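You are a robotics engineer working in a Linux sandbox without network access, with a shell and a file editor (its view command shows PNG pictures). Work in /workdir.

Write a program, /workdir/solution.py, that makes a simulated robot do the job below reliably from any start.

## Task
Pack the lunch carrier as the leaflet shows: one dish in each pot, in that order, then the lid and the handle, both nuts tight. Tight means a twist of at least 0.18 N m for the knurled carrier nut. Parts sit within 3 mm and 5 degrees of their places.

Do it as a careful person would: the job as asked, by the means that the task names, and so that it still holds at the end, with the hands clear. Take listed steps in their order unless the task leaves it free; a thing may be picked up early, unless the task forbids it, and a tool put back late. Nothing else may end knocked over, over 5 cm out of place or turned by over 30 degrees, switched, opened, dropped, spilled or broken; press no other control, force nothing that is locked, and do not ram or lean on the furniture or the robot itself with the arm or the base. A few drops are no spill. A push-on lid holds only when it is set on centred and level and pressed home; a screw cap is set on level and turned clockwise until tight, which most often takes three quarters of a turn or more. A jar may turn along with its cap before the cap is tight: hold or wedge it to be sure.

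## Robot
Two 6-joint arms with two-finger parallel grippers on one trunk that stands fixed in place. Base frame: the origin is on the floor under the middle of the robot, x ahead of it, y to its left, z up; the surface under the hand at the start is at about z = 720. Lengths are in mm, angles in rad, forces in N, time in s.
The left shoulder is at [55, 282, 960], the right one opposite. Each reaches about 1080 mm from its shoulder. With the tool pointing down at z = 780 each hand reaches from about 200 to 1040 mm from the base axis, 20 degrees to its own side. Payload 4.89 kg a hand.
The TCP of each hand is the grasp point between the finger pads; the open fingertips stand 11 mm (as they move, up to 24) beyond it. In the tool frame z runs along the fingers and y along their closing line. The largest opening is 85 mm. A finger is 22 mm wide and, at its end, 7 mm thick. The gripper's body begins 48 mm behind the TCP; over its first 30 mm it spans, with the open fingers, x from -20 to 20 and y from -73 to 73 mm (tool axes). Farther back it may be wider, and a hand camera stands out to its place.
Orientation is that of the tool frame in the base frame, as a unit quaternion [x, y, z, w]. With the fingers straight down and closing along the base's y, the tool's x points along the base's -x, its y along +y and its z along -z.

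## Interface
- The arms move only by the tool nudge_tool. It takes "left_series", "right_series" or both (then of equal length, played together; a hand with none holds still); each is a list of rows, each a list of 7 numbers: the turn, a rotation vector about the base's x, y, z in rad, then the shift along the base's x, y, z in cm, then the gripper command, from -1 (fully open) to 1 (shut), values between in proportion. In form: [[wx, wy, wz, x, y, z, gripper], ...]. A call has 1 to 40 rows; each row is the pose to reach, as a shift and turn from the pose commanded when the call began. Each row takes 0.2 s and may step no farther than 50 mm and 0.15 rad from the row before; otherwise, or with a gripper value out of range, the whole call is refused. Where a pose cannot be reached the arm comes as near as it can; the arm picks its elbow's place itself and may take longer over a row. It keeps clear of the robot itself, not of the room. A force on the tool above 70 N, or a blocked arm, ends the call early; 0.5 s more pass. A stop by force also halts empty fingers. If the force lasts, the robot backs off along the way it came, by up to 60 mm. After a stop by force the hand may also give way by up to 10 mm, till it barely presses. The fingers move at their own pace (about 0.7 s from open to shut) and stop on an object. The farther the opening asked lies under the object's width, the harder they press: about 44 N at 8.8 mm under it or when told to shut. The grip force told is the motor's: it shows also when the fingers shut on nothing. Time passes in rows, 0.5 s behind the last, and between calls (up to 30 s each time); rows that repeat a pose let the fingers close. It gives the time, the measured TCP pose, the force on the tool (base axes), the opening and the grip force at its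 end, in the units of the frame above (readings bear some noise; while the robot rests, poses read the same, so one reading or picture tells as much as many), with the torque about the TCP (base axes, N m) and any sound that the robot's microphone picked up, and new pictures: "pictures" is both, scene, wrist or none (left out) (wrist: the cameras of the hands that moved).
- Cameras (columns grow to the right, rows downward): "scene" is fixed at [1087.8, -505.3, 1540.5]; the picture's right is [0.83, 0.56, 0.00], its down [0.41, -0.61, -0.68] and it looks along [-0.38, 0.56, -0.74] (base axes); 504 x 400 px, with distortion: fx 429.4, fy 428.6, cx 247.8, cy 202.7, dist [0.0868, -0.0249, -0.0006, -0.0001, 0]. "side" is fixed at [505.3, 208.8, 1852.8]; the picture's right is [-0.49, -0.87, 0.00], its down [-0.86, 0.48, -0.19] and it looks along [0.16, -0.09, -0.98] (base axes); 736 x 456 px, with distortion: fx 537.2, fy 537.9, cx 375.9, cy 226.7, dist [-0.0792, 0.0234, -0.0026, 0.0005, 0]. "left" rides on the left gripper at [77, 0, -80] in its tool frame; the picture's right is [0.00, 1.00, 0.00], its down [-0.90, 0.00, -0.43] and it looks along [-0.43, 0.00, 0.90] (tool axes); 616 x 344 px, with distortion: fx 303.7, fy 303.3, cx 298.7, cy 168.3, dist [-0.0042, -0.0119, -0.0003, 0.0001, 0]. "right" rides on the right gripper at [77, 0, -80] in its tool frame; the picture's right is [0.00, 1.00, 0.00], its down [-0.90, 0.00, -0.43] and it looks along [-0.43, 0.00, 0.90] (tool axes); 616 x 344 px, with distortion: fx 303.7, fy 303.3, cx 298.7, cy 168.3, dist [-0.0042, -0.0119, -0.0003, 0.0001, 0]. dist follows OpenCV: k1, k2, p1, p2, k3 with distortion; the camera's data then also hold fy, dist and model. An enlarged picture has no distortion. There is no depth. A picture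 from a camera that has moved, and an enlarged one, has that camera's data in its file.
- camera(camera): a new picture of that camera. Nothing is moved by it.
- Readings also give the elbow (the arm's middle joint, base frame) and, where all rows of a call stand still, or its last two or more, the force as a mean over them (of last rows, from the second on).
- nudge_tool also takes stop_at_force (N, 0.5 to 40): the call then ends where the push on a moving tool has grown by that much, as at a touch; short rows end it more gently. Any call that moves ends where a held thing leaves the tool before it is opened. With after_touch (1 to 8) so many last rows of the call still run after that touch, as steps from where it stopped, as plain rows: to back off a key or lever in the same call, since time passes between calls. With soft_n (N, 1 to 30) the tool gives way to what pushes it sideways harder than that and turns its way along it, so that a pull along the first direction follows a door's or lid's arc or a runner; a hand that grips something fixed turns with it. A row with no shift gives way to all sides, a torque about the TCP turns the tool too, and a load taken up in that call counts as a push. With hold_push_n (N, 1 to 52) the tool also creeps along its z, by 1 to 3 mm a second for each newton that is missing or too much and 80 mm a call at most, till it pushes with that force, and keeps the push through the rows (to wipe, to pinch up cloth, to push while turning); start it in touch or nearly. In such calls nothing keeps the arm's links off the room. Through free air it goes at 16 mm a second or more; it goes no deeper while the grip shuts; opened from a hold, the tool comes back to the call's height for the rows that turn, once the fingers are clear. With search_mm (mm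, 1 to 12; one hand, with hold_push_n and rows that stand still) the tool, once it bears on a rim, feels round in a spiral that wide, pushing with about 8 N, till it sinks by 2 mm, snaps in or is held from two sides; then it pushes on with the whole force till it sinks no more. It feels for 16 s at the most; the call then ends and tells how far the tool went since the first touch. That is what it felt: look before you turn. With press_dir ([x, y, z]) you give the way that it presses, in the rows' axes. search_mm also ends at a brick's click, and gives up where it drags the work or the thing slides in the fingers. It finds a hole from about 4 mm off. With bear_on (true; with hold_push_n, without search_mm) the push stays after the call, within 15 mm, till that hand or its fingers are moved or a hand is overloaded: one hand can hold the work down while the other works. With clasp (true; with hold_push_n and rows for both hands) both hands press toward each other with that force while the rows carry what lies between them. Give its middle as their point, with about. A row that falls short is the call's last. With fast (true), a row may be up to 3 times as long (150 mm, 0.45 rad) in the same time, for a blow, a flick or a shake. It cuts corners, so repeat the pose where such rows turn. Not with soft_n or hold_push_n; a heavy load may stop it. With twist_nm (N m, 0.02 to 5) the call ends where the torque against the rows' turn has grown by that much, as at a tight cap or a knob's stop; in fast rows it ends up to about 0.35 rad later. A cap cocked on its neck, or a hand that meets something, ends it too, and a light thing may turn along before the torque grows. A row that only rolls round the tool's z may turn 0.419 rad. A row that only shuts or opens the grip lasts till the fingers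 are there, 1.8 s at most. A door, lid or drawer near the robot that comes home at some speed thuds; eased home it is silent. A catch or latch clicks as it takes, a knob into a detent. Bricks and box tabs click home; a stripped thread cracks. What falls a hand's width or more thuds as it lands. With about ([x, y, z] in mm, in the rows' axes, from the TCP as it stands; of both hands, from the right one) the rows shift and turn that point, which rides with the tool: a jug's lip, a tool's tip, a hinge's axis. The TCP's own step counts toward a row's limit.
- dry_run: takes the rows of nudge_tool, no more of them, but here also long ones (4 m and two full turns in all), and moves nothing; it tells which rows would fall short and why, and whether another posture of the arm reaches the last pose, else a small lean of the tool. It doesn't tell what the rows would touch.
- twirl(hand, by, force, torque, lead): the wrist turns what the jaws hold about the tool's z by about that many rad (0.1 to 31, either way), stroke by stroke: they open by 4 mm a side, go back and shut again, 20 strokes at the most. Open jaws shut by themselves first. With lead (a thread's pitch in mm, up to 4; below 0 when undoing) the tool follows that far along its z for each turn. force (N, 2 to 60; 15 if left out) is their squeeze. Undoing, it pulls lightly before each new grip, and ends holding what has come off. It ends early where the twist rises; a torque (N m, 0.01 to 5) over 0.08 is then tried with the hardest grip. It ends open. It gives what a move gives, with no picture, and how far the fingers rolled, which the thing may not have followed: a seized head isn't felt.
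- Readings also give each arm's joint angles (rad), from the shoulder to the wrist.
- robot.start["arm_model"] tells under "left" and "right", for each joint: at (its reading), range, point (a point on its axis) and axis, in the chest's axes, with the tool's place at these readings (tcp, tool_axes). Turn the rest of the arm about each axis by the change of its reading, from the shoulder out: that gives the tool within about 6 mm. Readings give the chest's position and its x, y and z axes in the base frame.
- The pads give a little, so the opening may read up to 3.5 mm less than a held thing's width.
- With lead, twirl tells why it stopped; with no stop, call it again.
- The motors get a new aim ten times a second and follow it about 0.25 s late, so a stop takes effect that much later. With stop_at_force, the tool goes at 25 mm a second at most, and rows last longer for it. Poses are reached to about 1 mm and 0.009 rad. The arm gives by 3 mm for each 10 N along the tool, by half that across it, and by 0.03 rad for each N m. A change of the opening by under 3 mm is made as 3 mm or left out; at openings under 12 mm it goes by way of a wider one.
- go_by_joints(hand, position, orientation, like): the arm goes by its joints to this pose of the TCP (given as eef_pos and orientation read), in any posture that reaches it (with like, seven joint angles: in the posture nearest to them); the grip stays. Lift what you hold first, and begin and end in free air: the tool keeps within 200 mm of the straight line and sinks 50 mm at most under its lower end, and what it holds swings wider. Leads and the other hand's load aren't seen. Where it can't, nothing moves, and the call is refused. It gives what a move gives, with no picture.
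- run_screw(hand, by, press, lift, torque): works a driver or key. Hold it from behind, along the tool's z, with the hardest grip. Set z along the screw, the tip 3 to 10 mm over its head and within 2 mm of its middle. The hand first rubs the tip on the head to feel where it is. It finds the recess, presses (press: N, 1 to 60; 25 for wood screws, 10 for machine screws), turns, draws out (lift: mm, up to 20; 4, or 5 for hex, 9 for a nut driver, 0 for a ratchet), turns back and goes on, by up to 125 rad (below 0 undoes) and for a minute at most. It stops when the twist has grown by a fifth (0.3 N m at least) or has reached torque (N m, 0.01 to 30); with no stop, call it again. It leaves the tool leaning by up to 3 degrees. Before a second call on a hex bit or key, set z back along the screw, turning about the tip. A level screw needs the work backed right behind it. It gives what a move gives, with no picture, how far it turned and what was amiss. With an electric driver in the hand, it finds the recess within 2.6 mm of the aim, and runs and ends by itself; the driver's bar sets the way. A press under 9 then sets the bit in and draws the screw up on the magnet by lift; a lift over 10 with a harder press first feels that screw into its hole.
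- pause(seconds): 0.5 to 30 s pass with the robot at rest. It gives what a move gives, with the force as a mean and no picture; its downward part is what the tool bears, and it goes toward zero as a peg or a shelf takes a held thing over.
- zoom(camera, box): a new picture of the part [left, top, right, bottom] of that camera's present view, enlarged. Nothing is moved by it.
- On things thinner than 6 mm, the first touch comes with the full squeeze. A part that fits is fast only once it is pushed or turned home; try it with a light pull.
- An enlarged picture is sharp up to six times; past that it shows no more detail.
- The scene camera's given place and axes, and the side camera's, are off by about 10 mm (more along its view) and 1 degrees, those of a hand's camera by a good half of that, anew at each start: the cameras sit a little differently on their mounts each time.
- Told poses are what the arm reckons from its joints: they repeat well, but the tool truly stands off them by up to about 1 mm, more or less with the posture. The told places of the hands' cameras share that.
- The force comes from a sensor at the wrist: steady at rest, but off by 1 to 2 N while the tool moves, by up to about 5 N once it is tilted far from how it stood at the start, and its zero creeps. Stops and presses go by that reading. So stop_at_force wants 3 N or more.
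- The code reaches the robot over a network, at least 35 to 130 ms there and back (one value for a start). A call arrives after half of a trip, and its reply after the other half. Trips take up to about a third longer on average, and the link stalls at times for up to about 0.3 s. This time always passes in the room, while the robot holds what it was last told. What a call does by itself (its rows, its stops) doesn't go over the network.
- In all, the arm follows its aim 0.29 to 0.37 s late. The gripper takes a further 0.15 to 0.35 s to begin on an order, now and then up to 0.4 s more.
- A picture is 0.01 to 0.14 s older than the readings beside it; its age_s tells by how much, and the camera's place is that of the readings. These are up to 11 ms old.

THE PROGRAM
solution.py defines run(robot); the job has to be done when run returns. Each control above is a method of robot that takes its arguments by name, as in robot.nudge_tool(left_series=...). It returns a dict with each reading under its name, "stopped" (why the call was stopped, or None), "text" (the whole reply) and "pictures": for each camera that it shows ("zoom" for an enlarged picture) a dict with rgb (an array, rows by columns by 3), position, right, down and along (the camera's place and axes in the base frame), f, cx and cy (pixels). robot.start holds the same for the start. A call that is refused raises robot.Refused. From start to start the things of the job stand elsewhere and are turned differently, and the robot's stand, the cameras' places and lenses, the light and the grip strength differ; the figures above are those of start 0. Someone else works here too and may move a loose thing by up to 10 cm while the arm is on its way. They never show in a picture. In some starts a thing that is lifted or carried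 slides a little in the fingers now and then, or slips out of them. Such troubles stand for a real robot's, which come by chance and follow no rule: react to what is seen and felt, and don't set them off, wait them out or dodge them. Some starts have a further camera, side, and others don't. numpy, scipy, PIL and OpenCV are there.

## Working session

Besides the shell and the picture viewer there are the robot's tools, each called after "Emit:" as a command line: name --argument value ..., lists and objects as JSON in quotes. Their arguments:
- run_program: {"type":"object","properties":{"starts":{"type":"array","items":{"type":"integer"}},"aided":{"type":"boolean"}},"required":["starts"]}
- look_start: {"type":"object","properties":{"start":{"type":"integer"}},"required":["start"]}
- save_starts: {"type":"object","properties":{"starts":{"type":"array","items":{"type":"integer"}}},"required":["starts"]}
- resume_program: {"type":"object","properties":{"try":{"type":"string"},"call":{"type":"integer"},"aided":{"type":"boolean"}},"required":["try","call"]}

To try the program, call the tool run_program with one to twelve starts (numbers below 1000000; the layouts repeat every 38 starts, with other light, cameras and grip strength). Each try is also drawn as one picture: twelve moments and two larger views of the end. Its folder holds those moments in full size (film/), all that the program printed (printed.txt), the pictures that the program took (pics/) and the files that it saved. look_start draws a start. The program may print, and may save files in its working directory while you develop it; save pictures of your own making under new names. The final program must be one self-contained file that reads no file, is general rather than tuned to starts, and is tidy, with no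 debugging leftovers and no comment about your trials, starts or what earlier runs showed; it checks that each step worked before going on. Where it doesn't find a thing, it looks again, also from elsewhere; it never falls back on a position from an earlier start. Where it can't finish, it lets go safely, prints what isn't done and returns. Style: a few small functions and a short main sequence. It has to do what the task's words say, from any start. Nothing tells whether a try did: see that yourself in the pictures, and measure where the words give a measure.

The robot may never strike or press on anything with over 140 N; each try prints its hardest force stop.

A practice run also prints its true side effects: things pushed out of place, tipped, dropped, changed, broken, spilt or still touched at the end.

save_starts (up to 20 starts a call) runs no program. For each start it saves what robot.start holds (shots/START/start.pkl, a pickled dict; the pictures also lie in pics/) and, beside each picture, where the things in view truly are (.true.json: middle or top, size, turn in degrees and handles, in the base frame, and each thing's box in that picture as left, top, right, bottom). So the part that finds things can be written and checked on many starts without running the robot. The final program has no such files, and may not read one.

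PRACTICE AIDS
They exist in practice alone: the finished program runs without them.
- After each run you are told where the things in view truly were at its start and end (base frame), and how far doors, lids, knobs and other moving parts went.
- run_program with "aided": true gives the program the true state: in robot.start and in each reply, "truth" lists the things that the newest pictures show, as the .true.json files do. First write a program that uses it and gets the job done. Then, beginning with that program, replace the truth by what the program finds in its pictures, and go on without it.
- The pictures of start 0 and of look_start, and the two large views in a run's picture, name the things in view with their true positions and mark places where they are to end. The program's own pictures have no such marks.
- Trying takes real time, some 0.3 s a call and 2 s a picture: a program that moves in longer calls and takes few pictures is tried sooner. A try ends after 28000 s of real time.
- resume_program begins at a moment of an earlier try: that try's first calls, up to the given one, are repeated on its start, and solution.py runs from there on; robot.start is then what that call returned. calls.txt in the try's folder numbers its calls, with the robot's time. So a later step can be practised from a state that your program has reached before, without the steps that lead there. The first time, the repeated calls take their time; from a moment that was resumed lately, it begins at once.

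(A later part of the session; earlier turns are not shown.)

View /workdir/o40.png

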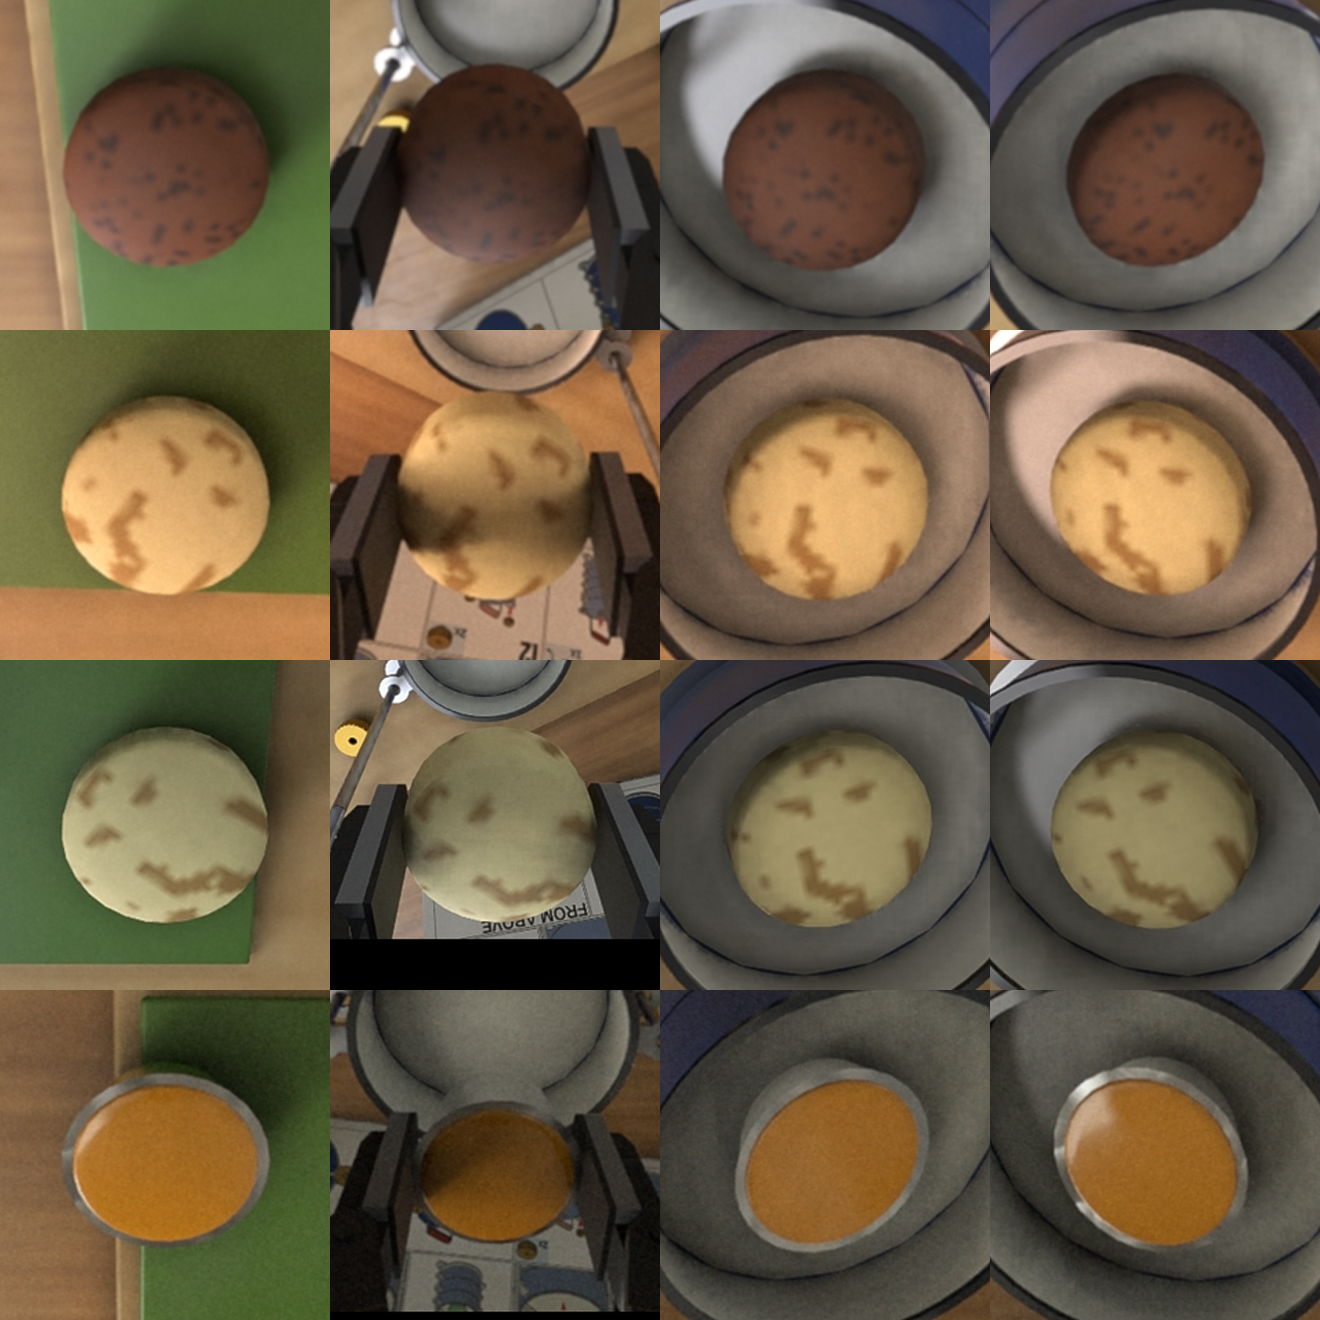

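```bash
cd /workdir; ls dev; for f in dev/x[1-5].py; do echo "### $f"; cat $f; done; for r in 021 022 023 024 025 026 027 028 029; do echo "=== $r"; cut -c1-260 runs/${r}_start149/printed.txt | head -40; done
```

```text
base.py
build.py
c1.py
ex1.py
ex2.py
ex3.py
ex4.py
ex5.py
ex6.py
ex7.py
ex8.py
g1.py
g2.py
g3.py
lib.py
m1.py
p30.py
p31.py
p32.py
p33.py
p34.py
p35.py
p36.py
shape.py
shape2.py
sheet.py
sub.py
t1.py
t10.py
t11.py
t12.py
t13.py
t14.py
t15.py
t16.py
t17.py
t18.py
t19.py
t2.py
t20.py
t21.py
t22.py
t23.py
t24.py
t25.py
t26.py
t3.py
t30.py
t31.py
t32.py
t33.py
t34.py
t35.py
t36.py
t37.py
t38.py
t39.py
t4.py
t40.py
t5.py
t6.py
t7.py
t8.py
t9.py
vis0.py
wrap.py
x1.py
x2.py
x3.py
x4.py
x5.py
x6.py
### dev/x1.py

def _tr():
    return [(t['name'].split()[-1], t['centre'], t['yaw'], t['tilt']) for t in _S['truth'] if t['name'].split()[-1] in ('nut', 'handle', 'frame')]
def _run(robot):
    table = Table(robot); table.take_stock(); table.see(table.frame)
    def centre(t):
        a = t.nut.T; t.centre(); _log('centre', t.hand.side, t.nut.T[:3, 3], 'd', (t.nut.T - a)[:3, 3], 'z %.1f' % t.nut.local[2, 3], _tr()); t.take_hold(NUT.grip.squeeze)
    def curve(t, limit, step=0.05, sign=1, reps=6):
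        for rep in range(reps):
            t.hand.grip(NUT.grip.loose); t.hand.go(t.at(sign * STROKE)); z0 = t.twist_at(sign * STROKE); t.hand.grip(0); z1 = t.twist_at(sign * STROKE); out = []
            for a in np.arange(step, 1.01, step):
                out.append(round(t.twist_at(sign * (STROKE - a)) - z0, 2))
                if abs(out[-1]) > limit: break
            later = [round(t.twist_at(sign * (STROKE - a)) - z0, 2) for _ in range(2)]
            _log('curve', t.hand.side, 'zero %.2f %.2f' % (z0, z1), *out, 'later', *later, 'F', _S['last'][t.hand.side + '_wrist_force'], 'w', t.hand.width)
            centre(t)
            if abs(out[-1]) > limit or sign < 0: return
    ts = [Turner(table, h, n) for h, n in zip(table.hands, sorted(table.nuts, key=lambda n: -n.T[1, 3]))]
    for t in ts: _log('arrive', attitude(t.at(0))); t.arrive(); _log(t.nut.local[:3, 3], _tr())
    run = list(ts)
    for k in range(50):
        for t in list(run):
            st = t.stroke()
            if st: run.remove(t); _log('snug', t.hand.side, k)
            if st or k % 8 == 7: centre(t)
        if not run: break
    _S['states'] = {_S['calls']: _state(table)}; _log('STATE')
    for limit in (0.15, 0.3, 0.3):
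        for t in ts: curve(t, limit)
    _S['states'][_S['calls']] = _state(table); _log('STATE')
    curve(ts[0], 2, 0.03, -1)
    curve(ts[1], 1.5, 0.04, reps=3)
### dev/x2.py

def _run(robot):
    table = Table(robot); table.take_stock()
    part = table.dishes[0]; kind = part.kind
    hand, grasp, start, end = plan(table, part, [pose((920.3, 160, 730))], 40, 0)
    print(hand.side, attitude(start @ grasp))
    part.T = start; views = table.see(part, hand); hand.grip(kind.grip.wide)
    hand.travel(backed(part.T @ grasp, APPROACH)); hand.go(backed(part.T @ grasp, 32)); hand.go(part.T @ grasp, step=3, touch=4)
    def pic(n): cv2.imwrite('g%d.png' % n, cv2.resize(hand.robot.zoom(camera=hand.side, box=[150, 120, 450, 344])['pictures']['zoom']['rgb'][..., ::-1], None, fx=1, fy=1))
    for k, seq in enumerate(([72, 59, 56, 53, 50], [72, 59, 56, 53, 50], [72, 50.5], [72, 59, 56, 53, 50], [72, 50.5], [72, 59, 56, 53, 50])):
        out = []
        for w in seq:
            hand.grip(w); a = _S['last'][hand.side + '_grip_force']; hand.play([(hand.T, w)] * 8)
            out.append('%.1f>%.1f: %.1f %.1f' % (w, hand.width, a, _S['last'][hand.side + '_grip_force']))
            if w == 72 or w == seq[-1]: pic(2 * k + (w != 72))
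        print(kind.name, ' | '.join(out))
    hand.go(raised(hand.T, 10), step=2); print(_S['last'][hand.side + '_grip_force'], hand.width); pic(12)
    hand.go(raised(hand.T, 20), step=15); print(_S['last'][hand.side + '_grip_force'], hand.width); pic(13)
    hand.go(raised(hand.T, -30), step=5)
    hand.grip(kind.grip.wide); hand.go(backed(hand.T, 60)); hand.go(hand.aloft(hand.T)); hand.grip(85); table.see(part, hand)
### dev/x3.py

def _run(robot):
    hand = Hand(robot, 'right'); T0 = hand.T
    def size(n):
        im = robot.zoom(camera='right', box=[170, 170, 430, 315])['pictures']['zoom']['rgb']
        cv2.imwrite('g%02d.png' % n, im[..., ::-1])
        L = np.log(cv2.GaussianBlur(im[122:145].astype(np.float32), (0, 0), 1.5).mean(0) + 10)
        a = 128 + np.argmax(np.diff(L[128:240, 0])); b = 420 + np.argmin(np.diff(L[420:525, 0]))
        return b - a
    px = size(0); W = W0
    for k, seq in enumerate(SEQS):
        out = []
        for w in seq:
            ws = w if isinstance(w, list) else [w] * 2
            st = hand.play([(hand.T, W + x) for x in ws])
            out.append('%.1f>%.1f %.1fN%s' % (ws[-1], hand.width - W, hand.force, '!' if st else ''))
        hand.play([(hand.T, W + ws[-1])] * 10); out.append('then %.1f %.1fN' % (hand.width - W, hand.force))
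        hand.grip(72); hand.play([(hand.T, 72)] * 8); W = W0 * size(k + 1) / px
        print(k, ' | '.join(out), 'W %.1f' % W)
        if W < 44: break
W0 = 56
SEQS = [[-3.5]] * 5 + [[-4]] * 6 + [[-4.5]] * 5 + [[-5]] * 4
### dev/x4.py

def _run(robot):
    hand = Hand(robot, 'right'); T0 = hand.T
    def size():
        im = robot.zoom(camera='right', box=[170, 170, 430, 315])['pictures']['zoom']['rgb']
        L = np.log(cv2.GaussianBlur(im[122:145].astype(np.float32), (0, 0), 1.5).mean(0) + 10)
        a = 135 + np.argmin(np.diff(L[135:260].sum(1))); b = 400 + np.argmin(np.diff(L[400:515, 0] - L[400:515, 1]))
        return b - a
    px = size(); W = 54; res = {}; Ws = []
    for k in range(90):
        name = list(SEQS)[k % len(SEQS)]; st = False
        for w in SEQS[name]: st = hand.play([(T0, W + w)] * 2) or st
        hand.play([(T0, W + w)] * 4); out = '%.1f%s' % (hand.force, '!' if st else '')
        low = hand.force < 0.4 or st
        hand.grip(W + 14)
        if low:
            old, W = W, 54 * size() / px; out += '(%.1f)' % (old - W); Ws.append(round(W, 1))
        res.setdefault(name, []).append(out)
        if W < 36: break
    for name in res: print(name, ' '.join(res[name]))
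    print(Ws)
SEQS = dict(far=[-1.5], near=[1.6, -1.5], mid=[4, -1.5], step3=[4.7, 1.6, -1.5], near2=[0.9, -2.2])
### dev/x5.py

def _run(robot):
    table = Table(robot); table.take_stock(); hand = table.hands[1]
    def force():
        f = []
        for _ in range(4): hand.play([(hand.T, hand.opening)] * 2); f.append(hand.force)
        return f
    def pic(): return hand.robot.zoom(camera='right', box=[170, 150, 430, 295])['pictures']['zoom']['rgb']
    for part, overs in zip(table.dishes, ([2, 2.7, 3.5], [1.2, 1.6, 2], [1, 1.5, 2], [2, 3, 4])):
        kind = part.kind; table.see(part, hand)
        grasp = kind.grip.pose(0, 0, 0.1, Y); part.T = part.T @ turned(-heading(part.T)); hand.grip(kind.grip.wide)
        if hand.stretch(part.T @ grasp) > 780: grasp = kind.grip.pose(0, 0, -0.2, Y)
        hand.travel(backed(part.T @ grasp, 40)); at = part.T @ grasp
        for over in overs:
            hand.go(at, step=4, touch=4); hand.grip(kind.grip.width - over); f0 = force(); z0 = hand.robot.pause(seconds=1)['right_wrist_force'][2]
            a = pic(); cv2.imwrite('%s%.1f_a.png' % (kind.name[:4], over), a[..., ::-1])
            hand.go(raised(at, 15), step=5); z1 = hand.robot.pause(seconds=1)['right_wrist_force'][2]; f1 = force()
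            for d in ((0, 0, 60), (-160, 0, 60), (-160, 0, 180), (-160, 0, 60), (0, 0, 60), (0, 0, 15)):
                if hand.force > 0.15: hand.go(pose(d) @ at)
            f2 = force(); a = pic(); cv2.imwrite('%s%.1f_b.png' % (kind.name[:4], over), a[..., ::-1])
            print(kind.name, over, 'w', hand.width, f0, f1, f2, 'dz %.2f' % (z1 - z0))
            if np.mean(f2) < 0.15: hand.grip(kind.grip.wide)
            hand.go(at, step=3, touch=4); hand.grip(kind.grip.wide); hand.play([(hand.T, hand.opening)] * 20)
        hand.go(backed(hand.T, 40)); hand.go(hand.aloft(hand.T)); hand.grip(85)
=== 021
[7] 0 63.4>63.2 0.0N | 60.3>60.4 0.0N | 57.2>57.2 0.0N | 54.1>53.2 0.2N | 51.0>50.8 0.1N! | then 50.8 0.1N
[14] 1 57.2>56.8 0.1N | 54.1>54.0 0.0N | 51.0>50.8 0.0N | 47.9>48.0 0.0N! | then 48.0 0.1N
[21] 2 53.4>52.8 0.0N | 50.3>50.0 0.0N | 47.2>47.2 0.5N | 44.1>44.0 0.0N! | then 44.0 0.1N
[23] END 424 s
=== 022
[7] 0 5.5>5.2 0.1N | 2.4>2.4 0.0N | -0.7>-0.8 0.1N | then -0.8 0.1N W 54.0
[13] 1 4.7>4.4 0.1N | 1.6>1.2 0.1N | -1.5>-1.2 0.6N | then -1.2 0.9N W 54.0
[20] 2 5.5>5.6 0.0N | 2.4>2.4 0.0N | -0.7>-1.2 0.7N | -3.8>-3.6 0.0N! | then -3.6 0.1N W 49.2
[24] 3 -3.0>-2.8 4.5N | then -2.8 4.6N W 49.2
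[28] 4 -3.0>-2.8 4.3N | then -2.8 4.2N W 49.2
[32] 5 -3.0>-2.8 4.6N | then -2.8 4.4N W 49.0
[38] 6 4.0>3.8 0.0N | 0.9>1.0 0.0N | -2.2>-2.6 3.8N | then -2.6 4.0N W 49.2
[44] 7 4.0>4.0 0.0N | 0.9>0.8 0.1N | -2.2>-2.4 3.5N | then -2.4 4.3N W 49.2
[51] 8 6.2>6.0 0.2N | 3.1>3.2 0.0N | 0.0>-0.0 0.1N | -3.1>-1.6 7.2N! | then -2.4 3.4N W 49.2
[58] 9 6.2>6.4 0.0N | 3.1>3.2 0.1N | 0.0>-0.4 0.1N | -3.1>-3.6 0.1N! | then -3.2 0.2N W 46.1
[58] END 482 s
=== 023
[6] 0 -1.5>-1.6 0.8N | then -1.6 0.6N W 56.2
[11] 1 -2.5>-3.8 1.2N | then -3.8 0.5N W 56.3
[16] 2 -3.0>-4.3 0.9N | then -4.3 0.8N W 56.2
[22] 3 -2.5>-3.0 1.0N | -5.6>-7.4 2.5N | then -7.4 2.0N W 56.3
[28] 4 -2.0>-2.3 1.2N | -5.1>-5.1 1.5N! | then -5.1 1.1N W 55.5
[34] 5 -1.5>-1.1 0.7N | -4.6>-4.7 1.7N! | then -4.7 1.5N W 56.0
[40] 6 -2.5>-2.4 1.1N | -5.6>-4.0 0.3N! | then -5.6 1.1N W 54.2
[46] 7 -3.0>-4.2 1.1N | -6.1>-5.8 0.7N! | then -5.8 0.7N W 53.2
[51] 8 -3.5>-3.6 0.5N | then -3.6 1.1N W 53.9
[56] 9 -4.0>-4.3 0.7N | then -4.3 0.7N W 53.9
[61] 10 -4.5>-5.5 1.4N | then -5.5 1.3N W 53.1
[68] 11 -2.5>-2.7 0.5N | -5.6>-5.1 1.1N! | -8.7>-8.3 1.0N! | then -8.3 1.6N W 49.7
[73] 12 -5.5>-7.7 3.0N | then -7.3 3.5N W 49.4
[80] 13 3.1>2.6 0.1N | 0.0>-0.2 0.2N | -3.1>-3.0 1.1N! | then -3.0 0.5N W 49.8
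[87] 14 3.1>2.6 0.0N | 0.0>-0.6 0.0N | -3.1>-3.4 0.6N | then -3.0 0.9N W 49.7
[87] END 389 s
=== 024
[6] 0 -3.5>-4.8 1.6N | then -4.8 0.9N W 56.0
[11] 1 -3.5>-3.6 1.1N | then -3.6 1.4N W 56.0
[16] 2 -3.5>-4.4 1.1N | then -4.4 1.1N W 56.0
[21] 3 -3.5>-3.2 0.8N! | then -3.6 1.0N W 56.2
[26] 4 -3.5>-4.6 1.1N | then -4.6 1.0N W 56.3
[31] 5 -4.0>-5.5 1.3N | then -5.5 1.6N W 56.3
[36] 6 -4.0>-4.3 1.3N | then -4.3 0.6N W 56.2
[41] 7 -4.0>-4.2 1.2N! | then -4.2 1.1N W 56.2
[46] 8 -4.0>-4.2 0.7N | then -4.2 0.5N W 56.2
[51] 9 -4.0>-3.8 0.9N! | then -4.2 0.4N W 56.2
[56] 10 -4.0>-3.8 1.6N! | then -4.2 0.6N W 56.0
[61] 11 -4.5>-4.8 1.3N | then -4.8 1.2N W 56.2
[66] 12 -4.5>-4.6 0.7N | then -4.6 0.7N W 56.0
[71] 13 -4.5>-6.4 2.1N | then -6.4 1.9N W 56.0
[76] 14 -4.5>-4.0 3.9N! | then -4.8 0.9N W 55.7
[81] 15 -4.5>-4.1 1.7N! | then -4.5 1.1N W 56.0
[86] 16 -5.0>-5.2 0.8N | then -5.2 0.6N W 56.2
[91] 17 -5.0>-5.4 1.1N | then -5.4 0.7N W 55.8
[96] 18 -5.0>-4.6 1.3N! | then -5.0 0.8N W 55.7
[101] 19 -5.0>-4.1 5.0N! | then -5.3 0.8N W 54.9
[101] END 416 s
=== 025
[6] 0 -2.0>-2.0 2.2N | then -2.0 1.7N W 54.0
[11] 1 -2.0>-2.4 0.1N! | then -2.4 0.1N W 51.4
[16] 2 -2.0>-2.2 0.1N! | then -2.2 0.0N W 48.9
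[21] 3 -2.5>-2.9 3.4N | then -2.9 3.7N W 48.7
[26] 4 -2.5>-1.9 3.0N | then -1.9 3.1N W 48.7
[31] 5 -2.5>-2.7 3.8N | then -2.7 3.6N W 48.9
[36] 6 -2.5>-2.1 3.2N | then -2.1 3.2N W 49.0
[41] 7 -2.5>-2.6 4.2N | then -2.6 4.2N W 48.7
[46] 8 -2.5>-2.7 4.0N | then -2.7 4.0N W 48.7
[51] 9 -3.0>-3.1 0.0N! | then -3.1 0.1N W 45.8
[56] 10 -3.0>-2.6 4.5N | then -2.6 5.3N W 45.8
[61] 11 -3.0>-3.0 0.1N! | then -3.0 0.0N W 42.7
[61] END 489 s
=== 026
[6] 0 -2.0>-2.0 2.2N | then -2.0 1.7N W 54.0
[11] 1 -2.0>-2.4 0.1N! | then -2.4 0.1N W 51.4
[11] END 404 s
=== 027
[8] 0 3.1>2.4 0.1N | 0.0>-0.8 0.0N | -3.1>-3.2 4.2N | then -3.2 3.3N W 53.8
[8] END 397 s
=== 028
[372] far 0.6 0.7 0.3(0.3) 0.7 0.1(1.9) 1.5 0.6 1.6 0.1(2.2) 1.4 5.4 1.4 1.2 1.3 1.9 1.2 1.5 2.0
[372] near 0.3(-0.2) 0.7 1.3 1.4 0.9 1.1 1.6 0.1!(1.7) 0.3!(1.7) 1.0 2.4 0.7 0.6 1.3 1.3 0.9 0.7 0.9
[372] mid 0.4 1.3 0.8 0.7 0.6 1.4 0.8 1.4 2.5 0.5 3.4 0.9 0.4 1.0 0.7 1.1 0.6 0.7
[372] step3 1.4 0.5 0.9 1.4 1.0 1.2 0.1(0.5) 0.9 4.8 0.7 5.4 1.9 1.5 1.5 2.5 2.0 1.3 1.7
[372] near2 2.6 0.0(3.1) 0.2(2.6) 0.7 2.2 2.2 4.2 0.7 0.0(1.4) 1.4!(1.7) 3.4 2.5 2.6 3.0 2.5 3.1 2.6 2.8
[372] [np.float64(54.2), np.float64(51.1), np.float64(50.8), np.float64(48.1), np.float64(46.3), np.float64(45.8), np.float64(44.1), np.float64(41.9), np.float64(40.2), np.float64(38.8), np.float64(37.1)]
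[372] END 913 s
=== 029
[32] corn cake 2 w 52.4 [0.1, 1.6, 1.3, 0.7] [0.5, 1.4, 0.9, 0.7] [0.7, 0.8, 1.1, 0.6] dz -1.80
[60] corn cake 2.7 w 52.0 [1.2, 1.6, 1.3, 0.9] [0.9, 0.9, 0.5, 1.2] [0.9, 1.3, 1.4, 1.0] dz -1.80
[83] corn cake 3.5 w 52.0 [1.1, 1.3, 1.4, 1.1] [0.0, 0.0, 0.0, 0.1] [0.0, 0.0, 0.1, 0.0] dz -1.10
[115] pork patty 1.2 w 52.8 [0.3, 0.6, 0.4, 0.6] [0.0, 0.0, 0.1, 0.0] [0.1, 0.1, 0.1, 0.0] dz -0.70
[143] pork patty 1.6 w 52.4 [1.5, 1.6, 1.4, 1.2] [1.5, 0.9, 1.6, 1.0] [1.5, 1.4, 1.7, 1.2] dz -1.60
[165] pork patty 2 w 51.6 [0.0, 0.1, 0.0, 0.1] [0.1, 0.1, 0.1, 0.1] [0.0, 0.0, 0.0, 0.1] dz -0.70
[203] sauce tub 1 w 48.4 [1.4, 1.5, 1.8, 1.4] [1.7, 1.7, 1.4, 1.4] [1.5, 1.1, 1.6, 1.5] dz -1.00
[231] sauce tub 1.5 w 48.0 [2.7, 2.3, 3.1, 3.1] [2.6, 2.4, 2.3, 2.7] [2.8, 1.9, 2.9, 2.8] dz -1.60
[259] sauce tub 2 w 48.0 [2.6, 2.7, 3.0, 2.3] [2.5, 2.3, 2.8, 2.4] [2.5, 2.9, 2.6, 2.4] dz -1.00
[291] flan 2 w 51.6 [0.0, 0.8, 0.7, 0.1] [0.1, 0.1, 0.4, 0.1] [0.2, 0.5, 0.0, 0.2] dz -1.10
[314] flan 3 w 50.8 [0.4, 0.2, 1.0, 0.3] [0.4, 0.8, 0.1, 0.6] [0.0, 0.0, 0.0, 0.0] dz -0.90
[338] flan 4 w 48.4 [2.2, 1.2, 1.2, 1.8] [0.3, 0.6, 0.1, 0.1] [0.2, 0.1, 0.4, 0.0] dz -0.70
[344] END 707 s
```

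```bash
cd /workdir; awk '/PACK corn/{p=1} p' runs/032_start208/log.txt | cut -c1-200 | head -24; echo; awk '/PACK (pork)/{p=1} p' runs/032_start196/log.txt | cut -c1-200 | head -30;  echo; awk '/PACK (flan)/{p=1} p' runs/032_start196/log.txt | cut -c1-200 | head -40; grep -c "left the tool" runs/032*/log.txt
```

```text
[ 142   228 p55] PACK corn cake
[ 142   228 p55] PLAN corn cake 1 ('right', array([-0.,  0.,  0.]), array([ 0.  , -0.  , -0.52])) 2.2s
[ 147   238 p57]  see pot right match 0.82 [756.4  44.1 735.9] yaw -89.4 tilt 0.0 ERR [ 1.4  1.1 -0.4] yaw 0.6 tilt 0.0 0.1s
[ 147   238 p57]    carrier 0.81 [756.1  44.1 730.6] yaw -89.5 tilt 0.0 ERR [1.1 1.1 0.3] yaw 0.5 tilt 0.0
[ 151   243 p59]  see corn cake right match 0.98 [ 749.4 -241.9  734.2] yaw -1.2 tilt 0.0 ERR [0.4 1.1 1.7] yaw 0.0 tilt 0.0 0.0s
[ 155   249 p60]  see corn cake right match 0.96 [ 749.3 -242.   733.8] yaw -0.4 tilt 0.0 ERR [0.3 1.  1.3] yaw 0.0 tilt 0.0 0.1s
[ 185   299 p60]    pinch 56 opening 48.1 width 48.7 force 1.7 calls 28
[ 190   306 p61]    load ['corn cake 0.86', 'frame 0.93'] w 48.7 1.5 d [ 0.  0. -0.] [-0. -0. -0.] frame d [-0.57 -0.66] |  [ 0.4 -1.1  1.6] yaw 0.0 tilt 0.3 |  [0.5 0.4 0.3] yaw 0.5 tilt 0.0
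[ 193   312 p61]    stop right stopped in row 9 (right hand): the held thing left the tool; [755.0, 43.8, 780.1] [0.7, 0.4, -0.4] 51.1 []
[ 197   317 p61]    stop right stopped in row 3 (right hand): the force on the tool changed [754.7, 43.4, 779.3] [0.1, 0.3, -0.2] 47.5 []
[ 204   325 p61] >>> Trying again: the corn cake slipped out of the fingers.
[ 215   342 p63]  see pot left match 0.92 [755.9  43.9 735.8] yaw -89.6 tilt 0.0 ERR [ 0.9  0.9 -0.5] yaw 0.4 tilt 0.0 0.1s
[ 215   342 p63]    carrier 0.91 [755.7  43.9 730.2] yaw -90.0 tilt 0.0 ERR [ 0.7  0.9 -0. ] yaw 0.0 tilt 0.0
[ 219   346 p65]  see corn cake left match 0.89 [760.3  44.9 739.7] yaw -77.9 tilt 34.6 ERR [-1.   0.3 -2.8] yaw 0.0 tilt 34.6 0.4s
[ 219   346 p65] PLAN corn cake 1 None 0.8s
[ 219   346 p65] PLAN corn cake 6 None 0.8s
[ 219   346 p65] >>> Trying again: no way to grasp the corn cake.
[ 223   351 p67]  see pot left match 0.88 [756.   44.1 735.7] yaw -89.5 tilt 0.0 ERR [ 1.   1.1 -0.6] yaw 0.5 tilt 0.0 0.1s
[ 223   351 p67]    carrier 0.91 [755.8  44.1 730. ] yaw -89.9 tilt 0.0 ERR [ 0.8  1.1 -0.2] yaw 0.1 tilt 0.0
[ 227   355 p69]  see corn cake left match 0.88 [759.8  45.  740.1] yaw 17.7 tilt 34.4 ERR [-1.4  0.2 -2.4] yaw 0.0 tilt 34.4 0.0s
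[ 227   355 p69] PLAN corn cake 1 None 0.7s
[ 227   355 p69] PLAN corn cake 6 None 0.7s
[ 227   355 p69] >>> Trying again: no way to grasp the corn cake.
[ 231   360 p71]  see pot left match 0.88 [755.9  44.  735.9] yaw -89.5 tilt 0.0 ERR [ 0.9  1.  -0.4] yaw 0.5 tilt 0.0 0.1s

[ 260   409 p79] PACK pork patty
[ 260   409 p79] PLAN pork patty 1 ('right', array([ 0.46, -0.05, -0.55]), array([ 0.07, -0.07,  0.78])) 0.7s
[ 265   429 p81]  see pot right match 0.87 [856.4  -5.8 769.4] yaw 90.1 tilt 0.0 ERR [ 0.4  0.2 -0.9] yaw 0.1 tilt 0.0 0.1s
[ 265   429 p81]    carrier 0.76 [855.8  -6.8 730.6] yaw 89.8 tilt 0.0 ERR [0.8 0.2 0.3] yaw -0.2 tilt 0.0
[ 269   435 p83]  see pork patty right match 0.99 [ 849.5 -450.4  729.7] yaw -25.7 tilt 28.9 ERR [ 0.7 -0.3 -0.6] yaw 0.0 tilt 3.9 0.0s
[ 273   441 p84]  see pork patty right match 0.98 [ 849.5 -450.4  729.8] yaw -24.9 tilt 28.5 ERR [ 0.7 -0.2 -0.4] yaw 0.0 tilt 3.5 0.0s
[ 290   466 p84]    pinch 54 opening 51.7 width 51.6 force 1.4 calls 15
[ 292   470 p84]    stop right stopped in row 6 (right hand): the held thing left the tool; [849.3, -462.1, 985.2] [0.0, 1.1, 1.4] 51.3 ['heard: thud']
[ 295   473 p84] >>> Trying again: the pork patty slipped out of the fingers.
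[ 303   483 p86]  see pot right match 0.89 [856.3  -5.8 769.4] yaw 90.1 tilt 0.0 ERR [ 0.3  0.2 -0.9] yaw 0.1 tilt 0.0 0.1s
[ 303   483 p86]    carrier 0.78 [855.8  -6.8 730.2] yaw 89.9 tilt 0.0 ERR [ 0.8  0.2 -0. ] yaw -0.1 tilt 0.0
[ 307   489 p88]  see pork patty right match 0.98 [ 835.4 -445.2  731.1] yaw -27.6 tilt 34.7 ERR [ 0.7  0.1 -0.7] yaw 0.0 tilt 4.7 0.1s
[ 307   489 p88] PLAN pork patty 1 ('right', array([ 0.51,  0.  , -1.32]), array([ 0.07, -0.07,  0.78])) 0.8s
[ 311   495 p90]  see pot right match 0.86 [856.5  -5.7 769.4] yaw 90.0 tilt 0.0 ERR [ 0.5  0.3 -0.9] yaw 0.0 tilt 0.0 0.1s
[ 311   495 p90]    carrier 0.76 [855.9  -6.6 730.4] yaw 89.7 tilt 0.0 ERR [0.9 0.4 0.2] yaw -0.3 tilt 0.0
[ 315   501 p92]  see pork patty right match 0.98 [ 834.7 -445.   732.5] yaw -82.1 tilt 35.5 ERR [0.  0.2 0.7] yaw 0.0 tilt 5.5 0.0s
[ 319   508 p93]  see pork patty right match 0.98 [ 834.9 -445.   732.4] yaw -73.9 tilt 35.1 ERR [0.2 0.3 0.6] yaw 0.0 tilt 5.1 0.1s
[ 346   549 p93]    pinch 54 opening 50.7 width 50.7 force 2.5 calls 25
[ 351   558 p94]    load ['pork patty 0.99', 'frame 0.87'] w 50.7 1.1 d [-0. -0.  0.] [-0.  0.  0.] frame d [-0.16 -0.1 ] |  [-0.4 -1.  -0.3] yaw 0.0 tilt -6.8 |  [0.7 0.3 0.2] yaw -0.3 tilt 0.0
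[ 355   566 p94]    release pork patty [ 0.27 -0.17 46.52] gf 2.1
[ 363   577 p96]  see pot right match 0.88 [856.4  -5.9 769.4] yaw 90.1 tilt 0.0 ERR [ 0.4  0.1 -0.9] yaw 0.1 tilt 0.0 0.1s
[ 363   577 p96]    carrier 0.79 [855.9  -6.9 730.1] yaw 89.8 tilt 0.0 ERR [ 0.9  0.1 -0.1] yaw -0.2 tilt 0.0
[ 367   581 p98]  see pork patty right match 0.99 [857.6  -5.5 775.4] yaw 33.5 tilt 0.0 ERR [ 0.6 -0.5 -1.6] yaw 0.0 tilt 0.0 0.0s
[ 367   581 p98] PACK pot
[ 367   581 p98] PLAN pot 1 ('left', array([ 0.  ,  0.  , -0.82]), array([ 0.  , -0.  , -1.57])) 0.2s
[ 372   590 p100]  see pot left match 0.89 [857.1  -5.5 770.5] yaw 89.9 tilt 0.0 ERR [1.1 0.5 0.2] yaw -0.1 tilt 0.0 0.1s
[ 372   590 p100]    carrier 0.78 [856.6  -6.6 731.3] yaw 89.6 tilt 0.0 ERR [1.6 0.4 1.1] yaw -0.4 tilt 0.0
[ 376   595 p102]  see pot left match 0.83 [921.7 373.1 729.7] yaw 133.2 tilt 0.0 ERR [ 1.7  0.1 -0.6] yaw -0.8 tilt 0.0 0.2s
[ 379   600 p103]  see pot left match 0.82 [921.5 373.  729.9] yaw 133.3 tilt 0.0 ERR [ 1.5  0.  -0.4] yaw -0.7 tilt 0.0 0.2s
[ 387   614 p104]    load ['pot 0.89', 'frame 0.77'] w 4.8 29.4 d [-1.4   0.16  0.33] [-0.19  0.06 -0.97] frame d [-0.39 -0.26] |  [ 1.  -0.7 -0.6] yaw -0.4 tilt -0.8 |  [1.2 0.1 1.1] yaw -0.4 tilt 0.

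[ 497   796 p130] PACK flan
[ 497   796 p130] PLAN flan 1 ('right', array([ 0. , -0.1, -0. ]), array([-0.  , -0.1 , -0.02])) 0.6s
[ 502   806 p132]  see pot right match 0.89 [856.6  -5.9 837.9] yaw 89.2 tilt 0.0 ERR [ 0.6  0.1 -0.4] yaw 0.2 tilt 0.0 0.1s
[ 502   806 p132]    carrier 0.81 [855.9  -6.3 730.6] yaw 89.4 tilt 0.0 ERR [0.9 0.7 0.3] yaw 0.4 tilt 0.0
[ 506   813 p134]  see flan right match 0.93 [ 745.9 -432.9  733.7] yaw 4.8 tilt 0.0 ERR [ 0.9  0.1 -0.3] yaw 0.0 tilt 0.0 0.1s
[ 510   818 p135]  see flan right match 0.93 [ 745.9 -432.8  733.6] yaw 6.7 tilt 0.0 ERR [ 0.9  0.2 -0.4] yaw 0.0 tilt 0.0 0.1s
[ 516   830 p135]    stop right stopped in row 5 (right hand): the held thing left the tool; [744.7, -432.8, 759.9] [0.3, 0.8, 0.9] 47.7 []
[ 522   840 p135]    stop right stopped in row 5 (right hand): the held thing left the tool; [744.6, -432.9, 759.8] [-0.5, 0.4, 0.1] 50.1 []
[ 523   842 p135]    stop right stopped in row 5 (right hand): the held thing left the tool; [744.5, -432.9, 759.9] [-0.4, 0.3, 0.6] 47.7 []
[ 529   851 p135]    stop right stopped in row 5 (right hand): the held thing left the tool; [744.5, -432.9, 760.0] [-0.3, 1.5, 0.7] 49.2 []
[ 530   852 p135]    stop right stopped in row 5 (right hand): the held thing left the tool; [744.3, -432.9, 760.1] [-0.8, 1.2, 0.4] 46.5 []
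[ 537   863 p135]    stop right stopped in row 5 (right hand): the held thing left the tool; [744.3, -432.6, 760.8] [-1.0, 0.4, 0.9] 47.7 []
[ 543   872 p135]    stop right stopped in row 5 (right hand): the held thing left the tool; [744.1, -432.7, 760.4] [-0.1, 0.8, 0.8] 48.0 []
[ 544   874 p135]    stop right stopped in row 5 (right hand): the held thing left the tool; [743.9, -432.6, 760.5] [0.1, 1.5, 0.9] 45.6 []
[ 551   885 p135]    stop right stopped in row 5 (right hand): the held thing left the tool; [743.8, -432.6, 760.8] [0.3, 1.1, 1.6] 45.6 []
[ 554   888 p135]    pinch 54 opening 44.5 width 44.4 force 1.4 calls 42
[ 559   896 p136]    load ['flan 0.80', 'frame 0.85'] w 44.4 1.1 d [-0.  0.  0.] [ 0.  0. -0.] frame d [-0.28 -0.53] |  [-0.6 -0.4 -0.6] yaw 0.0 tilt 0.4 |  [0.6 0.1 0.3] yaw 0.4 tilt 0.0
[ 563   904 p136]    release flan [  0.06  -0.4  114.25] gf 2.0
[ 571   913 p138]  see pot right match 0.87 [856.8  -6.1 837.5] yaw 89.2 tilt 0.0 ERR [ 0.8 -0.1 -0.8] yaw 0.2 tilt 0.0 0.1s
[ 571   913 p138]    carrier 0.82 [856.   -6.6 730.3] yaw 89.4 tilt 0.0 ERR [1.  0.4 0.1] yaw 0.4 tilt 0.0
[ 575   917 p140]  see flan right match 0.71 [860.   -6.6 839.1] yaw 5.8 tilt 1.8 ERR [ 2.7  0.4 -4.9] yaw 0.0 tilt 1.8 1.1s
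[ 575   917 p140] PLAN flan 1 ('right', array([ 0.  , -0.13, -0.01]), array([-0.  , -0.1 , -0.01])) 0.9s
[ 579   922 p142]  see pot right match 0.85 [856.8  -5.9 837.6] yaw 89.2 tilt 0.0 ERR [ 0.8  0.1 -0.7] yaw 0.2 tilt 0.0 0.2s
[ 579   922 p142]    carrier 0.82 [856.   -6.5 730.4] yaw 89.4 tilt 0.0 ERR [1.  0.5 0.2] yaw 0.4 tilt 0.0
[ 583   927 p144]  see flan right match 0.65 [859.3  -6.7 839.7] yaw 6.6 tilt 0.0 ERR [ 2.3  0.3 -4.3] yaw 0.0 tilt 0.0 1.1s
[ 587   932 p145]  see flan right match 0.64 [860.1  -7.9 839.9] yaw -140.8 tilt 10.2 ERR [ 2.2  0.6 -4.3] yaw 0.0 tilt 10.2 1.6s
[ 589   937 p145]    stop right stopped in row 6 (right hand): the force on the tool changed [853.7, -1.3, 884.5] [0.5, 0.9, 1.2] 60.0 []
[ 589   937 p145] >>> Trying again: the fingers met something beside the flan.
[ 596   945 p147]  see pot right match 0.87 [856.9  -6.  837.4] yaw 89.2 tilt 0.0 ERR [ 0.9 -0.  -0.9] yaw 0.2 tilt 0.0 0.1s
[ 596   945 p147]    carrier 0.81 [856.   -6.6 730.2] yaw 89.4 tilt 0.0 ERR [ 1.   0.4 -0. ] yaw 0.4 tilt 0.0
[ 600   950 p149]  see flan right match 0.65 [858.9  -6.8 840.2] yaw -91.0 tilt 0.0 ERR [ 1.9  0.2 -3.8] yaw 0.0 tilt 0.0 1.0s
[ 600   950 p149] PLAN flan 1 ('right', array([ 0.02, -0.1 ,  0.25]), array([ 0.02, -0.1 ,  0.25])) 0.9s
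[ 604   955 p151]  see pot right match 0.86 [856.8  -5.9 837.5] yaw 89.2 tilt 0.0 ERR [ 0.8  0.1 -0.8] yaw 0.2 tilt 0.0 0.2s
[ 604   955 p151]    carrier 0.81 [855.9  -6.4 730.3] yaw 89.4 tilt 0.0 ERR [0.9 0.6 0.1] yaw 0.4 tilt 0.0
[ 608   959 p153]  see flan right match 0.67 [859.3  -6.7 839.7] yaw 20.4 tilt 0.0 ERR [ 2.3  0.3 -4.3] yaw 0.0 tilt 0.0 1.0s
[ 612   964 p154]  see flan right match 0.57 [859.4  -6.8 839.7] yaw -137.2 tilt 0.0 ERR [ 2.4  0.2 -4.3] yaw 0.0 tilt 0.0 1.6s
[ 628   992 p154]    pinch 54 opening 46.5 width 44.4 force 2.3 calls 14
[ 629   994 p154]    stop right stopped in row 5 (right hand): the held thing left the tool; [858.1, -7.4, 906.4] [0.2, 1.2, 0.8] 47.1 []
[ 632   997 p154] >>> Trying again: the flan slipped out of the fingers.
[ 642  1008 p156]  see pot right match 0.86 [856.9  -5.8 837.4] yaw 89.2 tilt 0.0 ERR [ 0.9  0.2 -0.9] yaw 0.2 tilt 0.0 0.1s
runs/032_start191/log.txt:2
runs/032_start193/log.txt:2
runs/032_start194/log.txt:4
runs/032_start195/log.txt:0
runs/032_start196/log.txt:11
runs/032_start197/log.txt:1
runs/032_start198/log.txt:0
runs/032_start206/log.txt:1
runs/032_start208/log.txt:1
runs/032_start215/log.txt:0
runs/032_start221/log.txt:0
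runs/032_start222/log.txt:0
```

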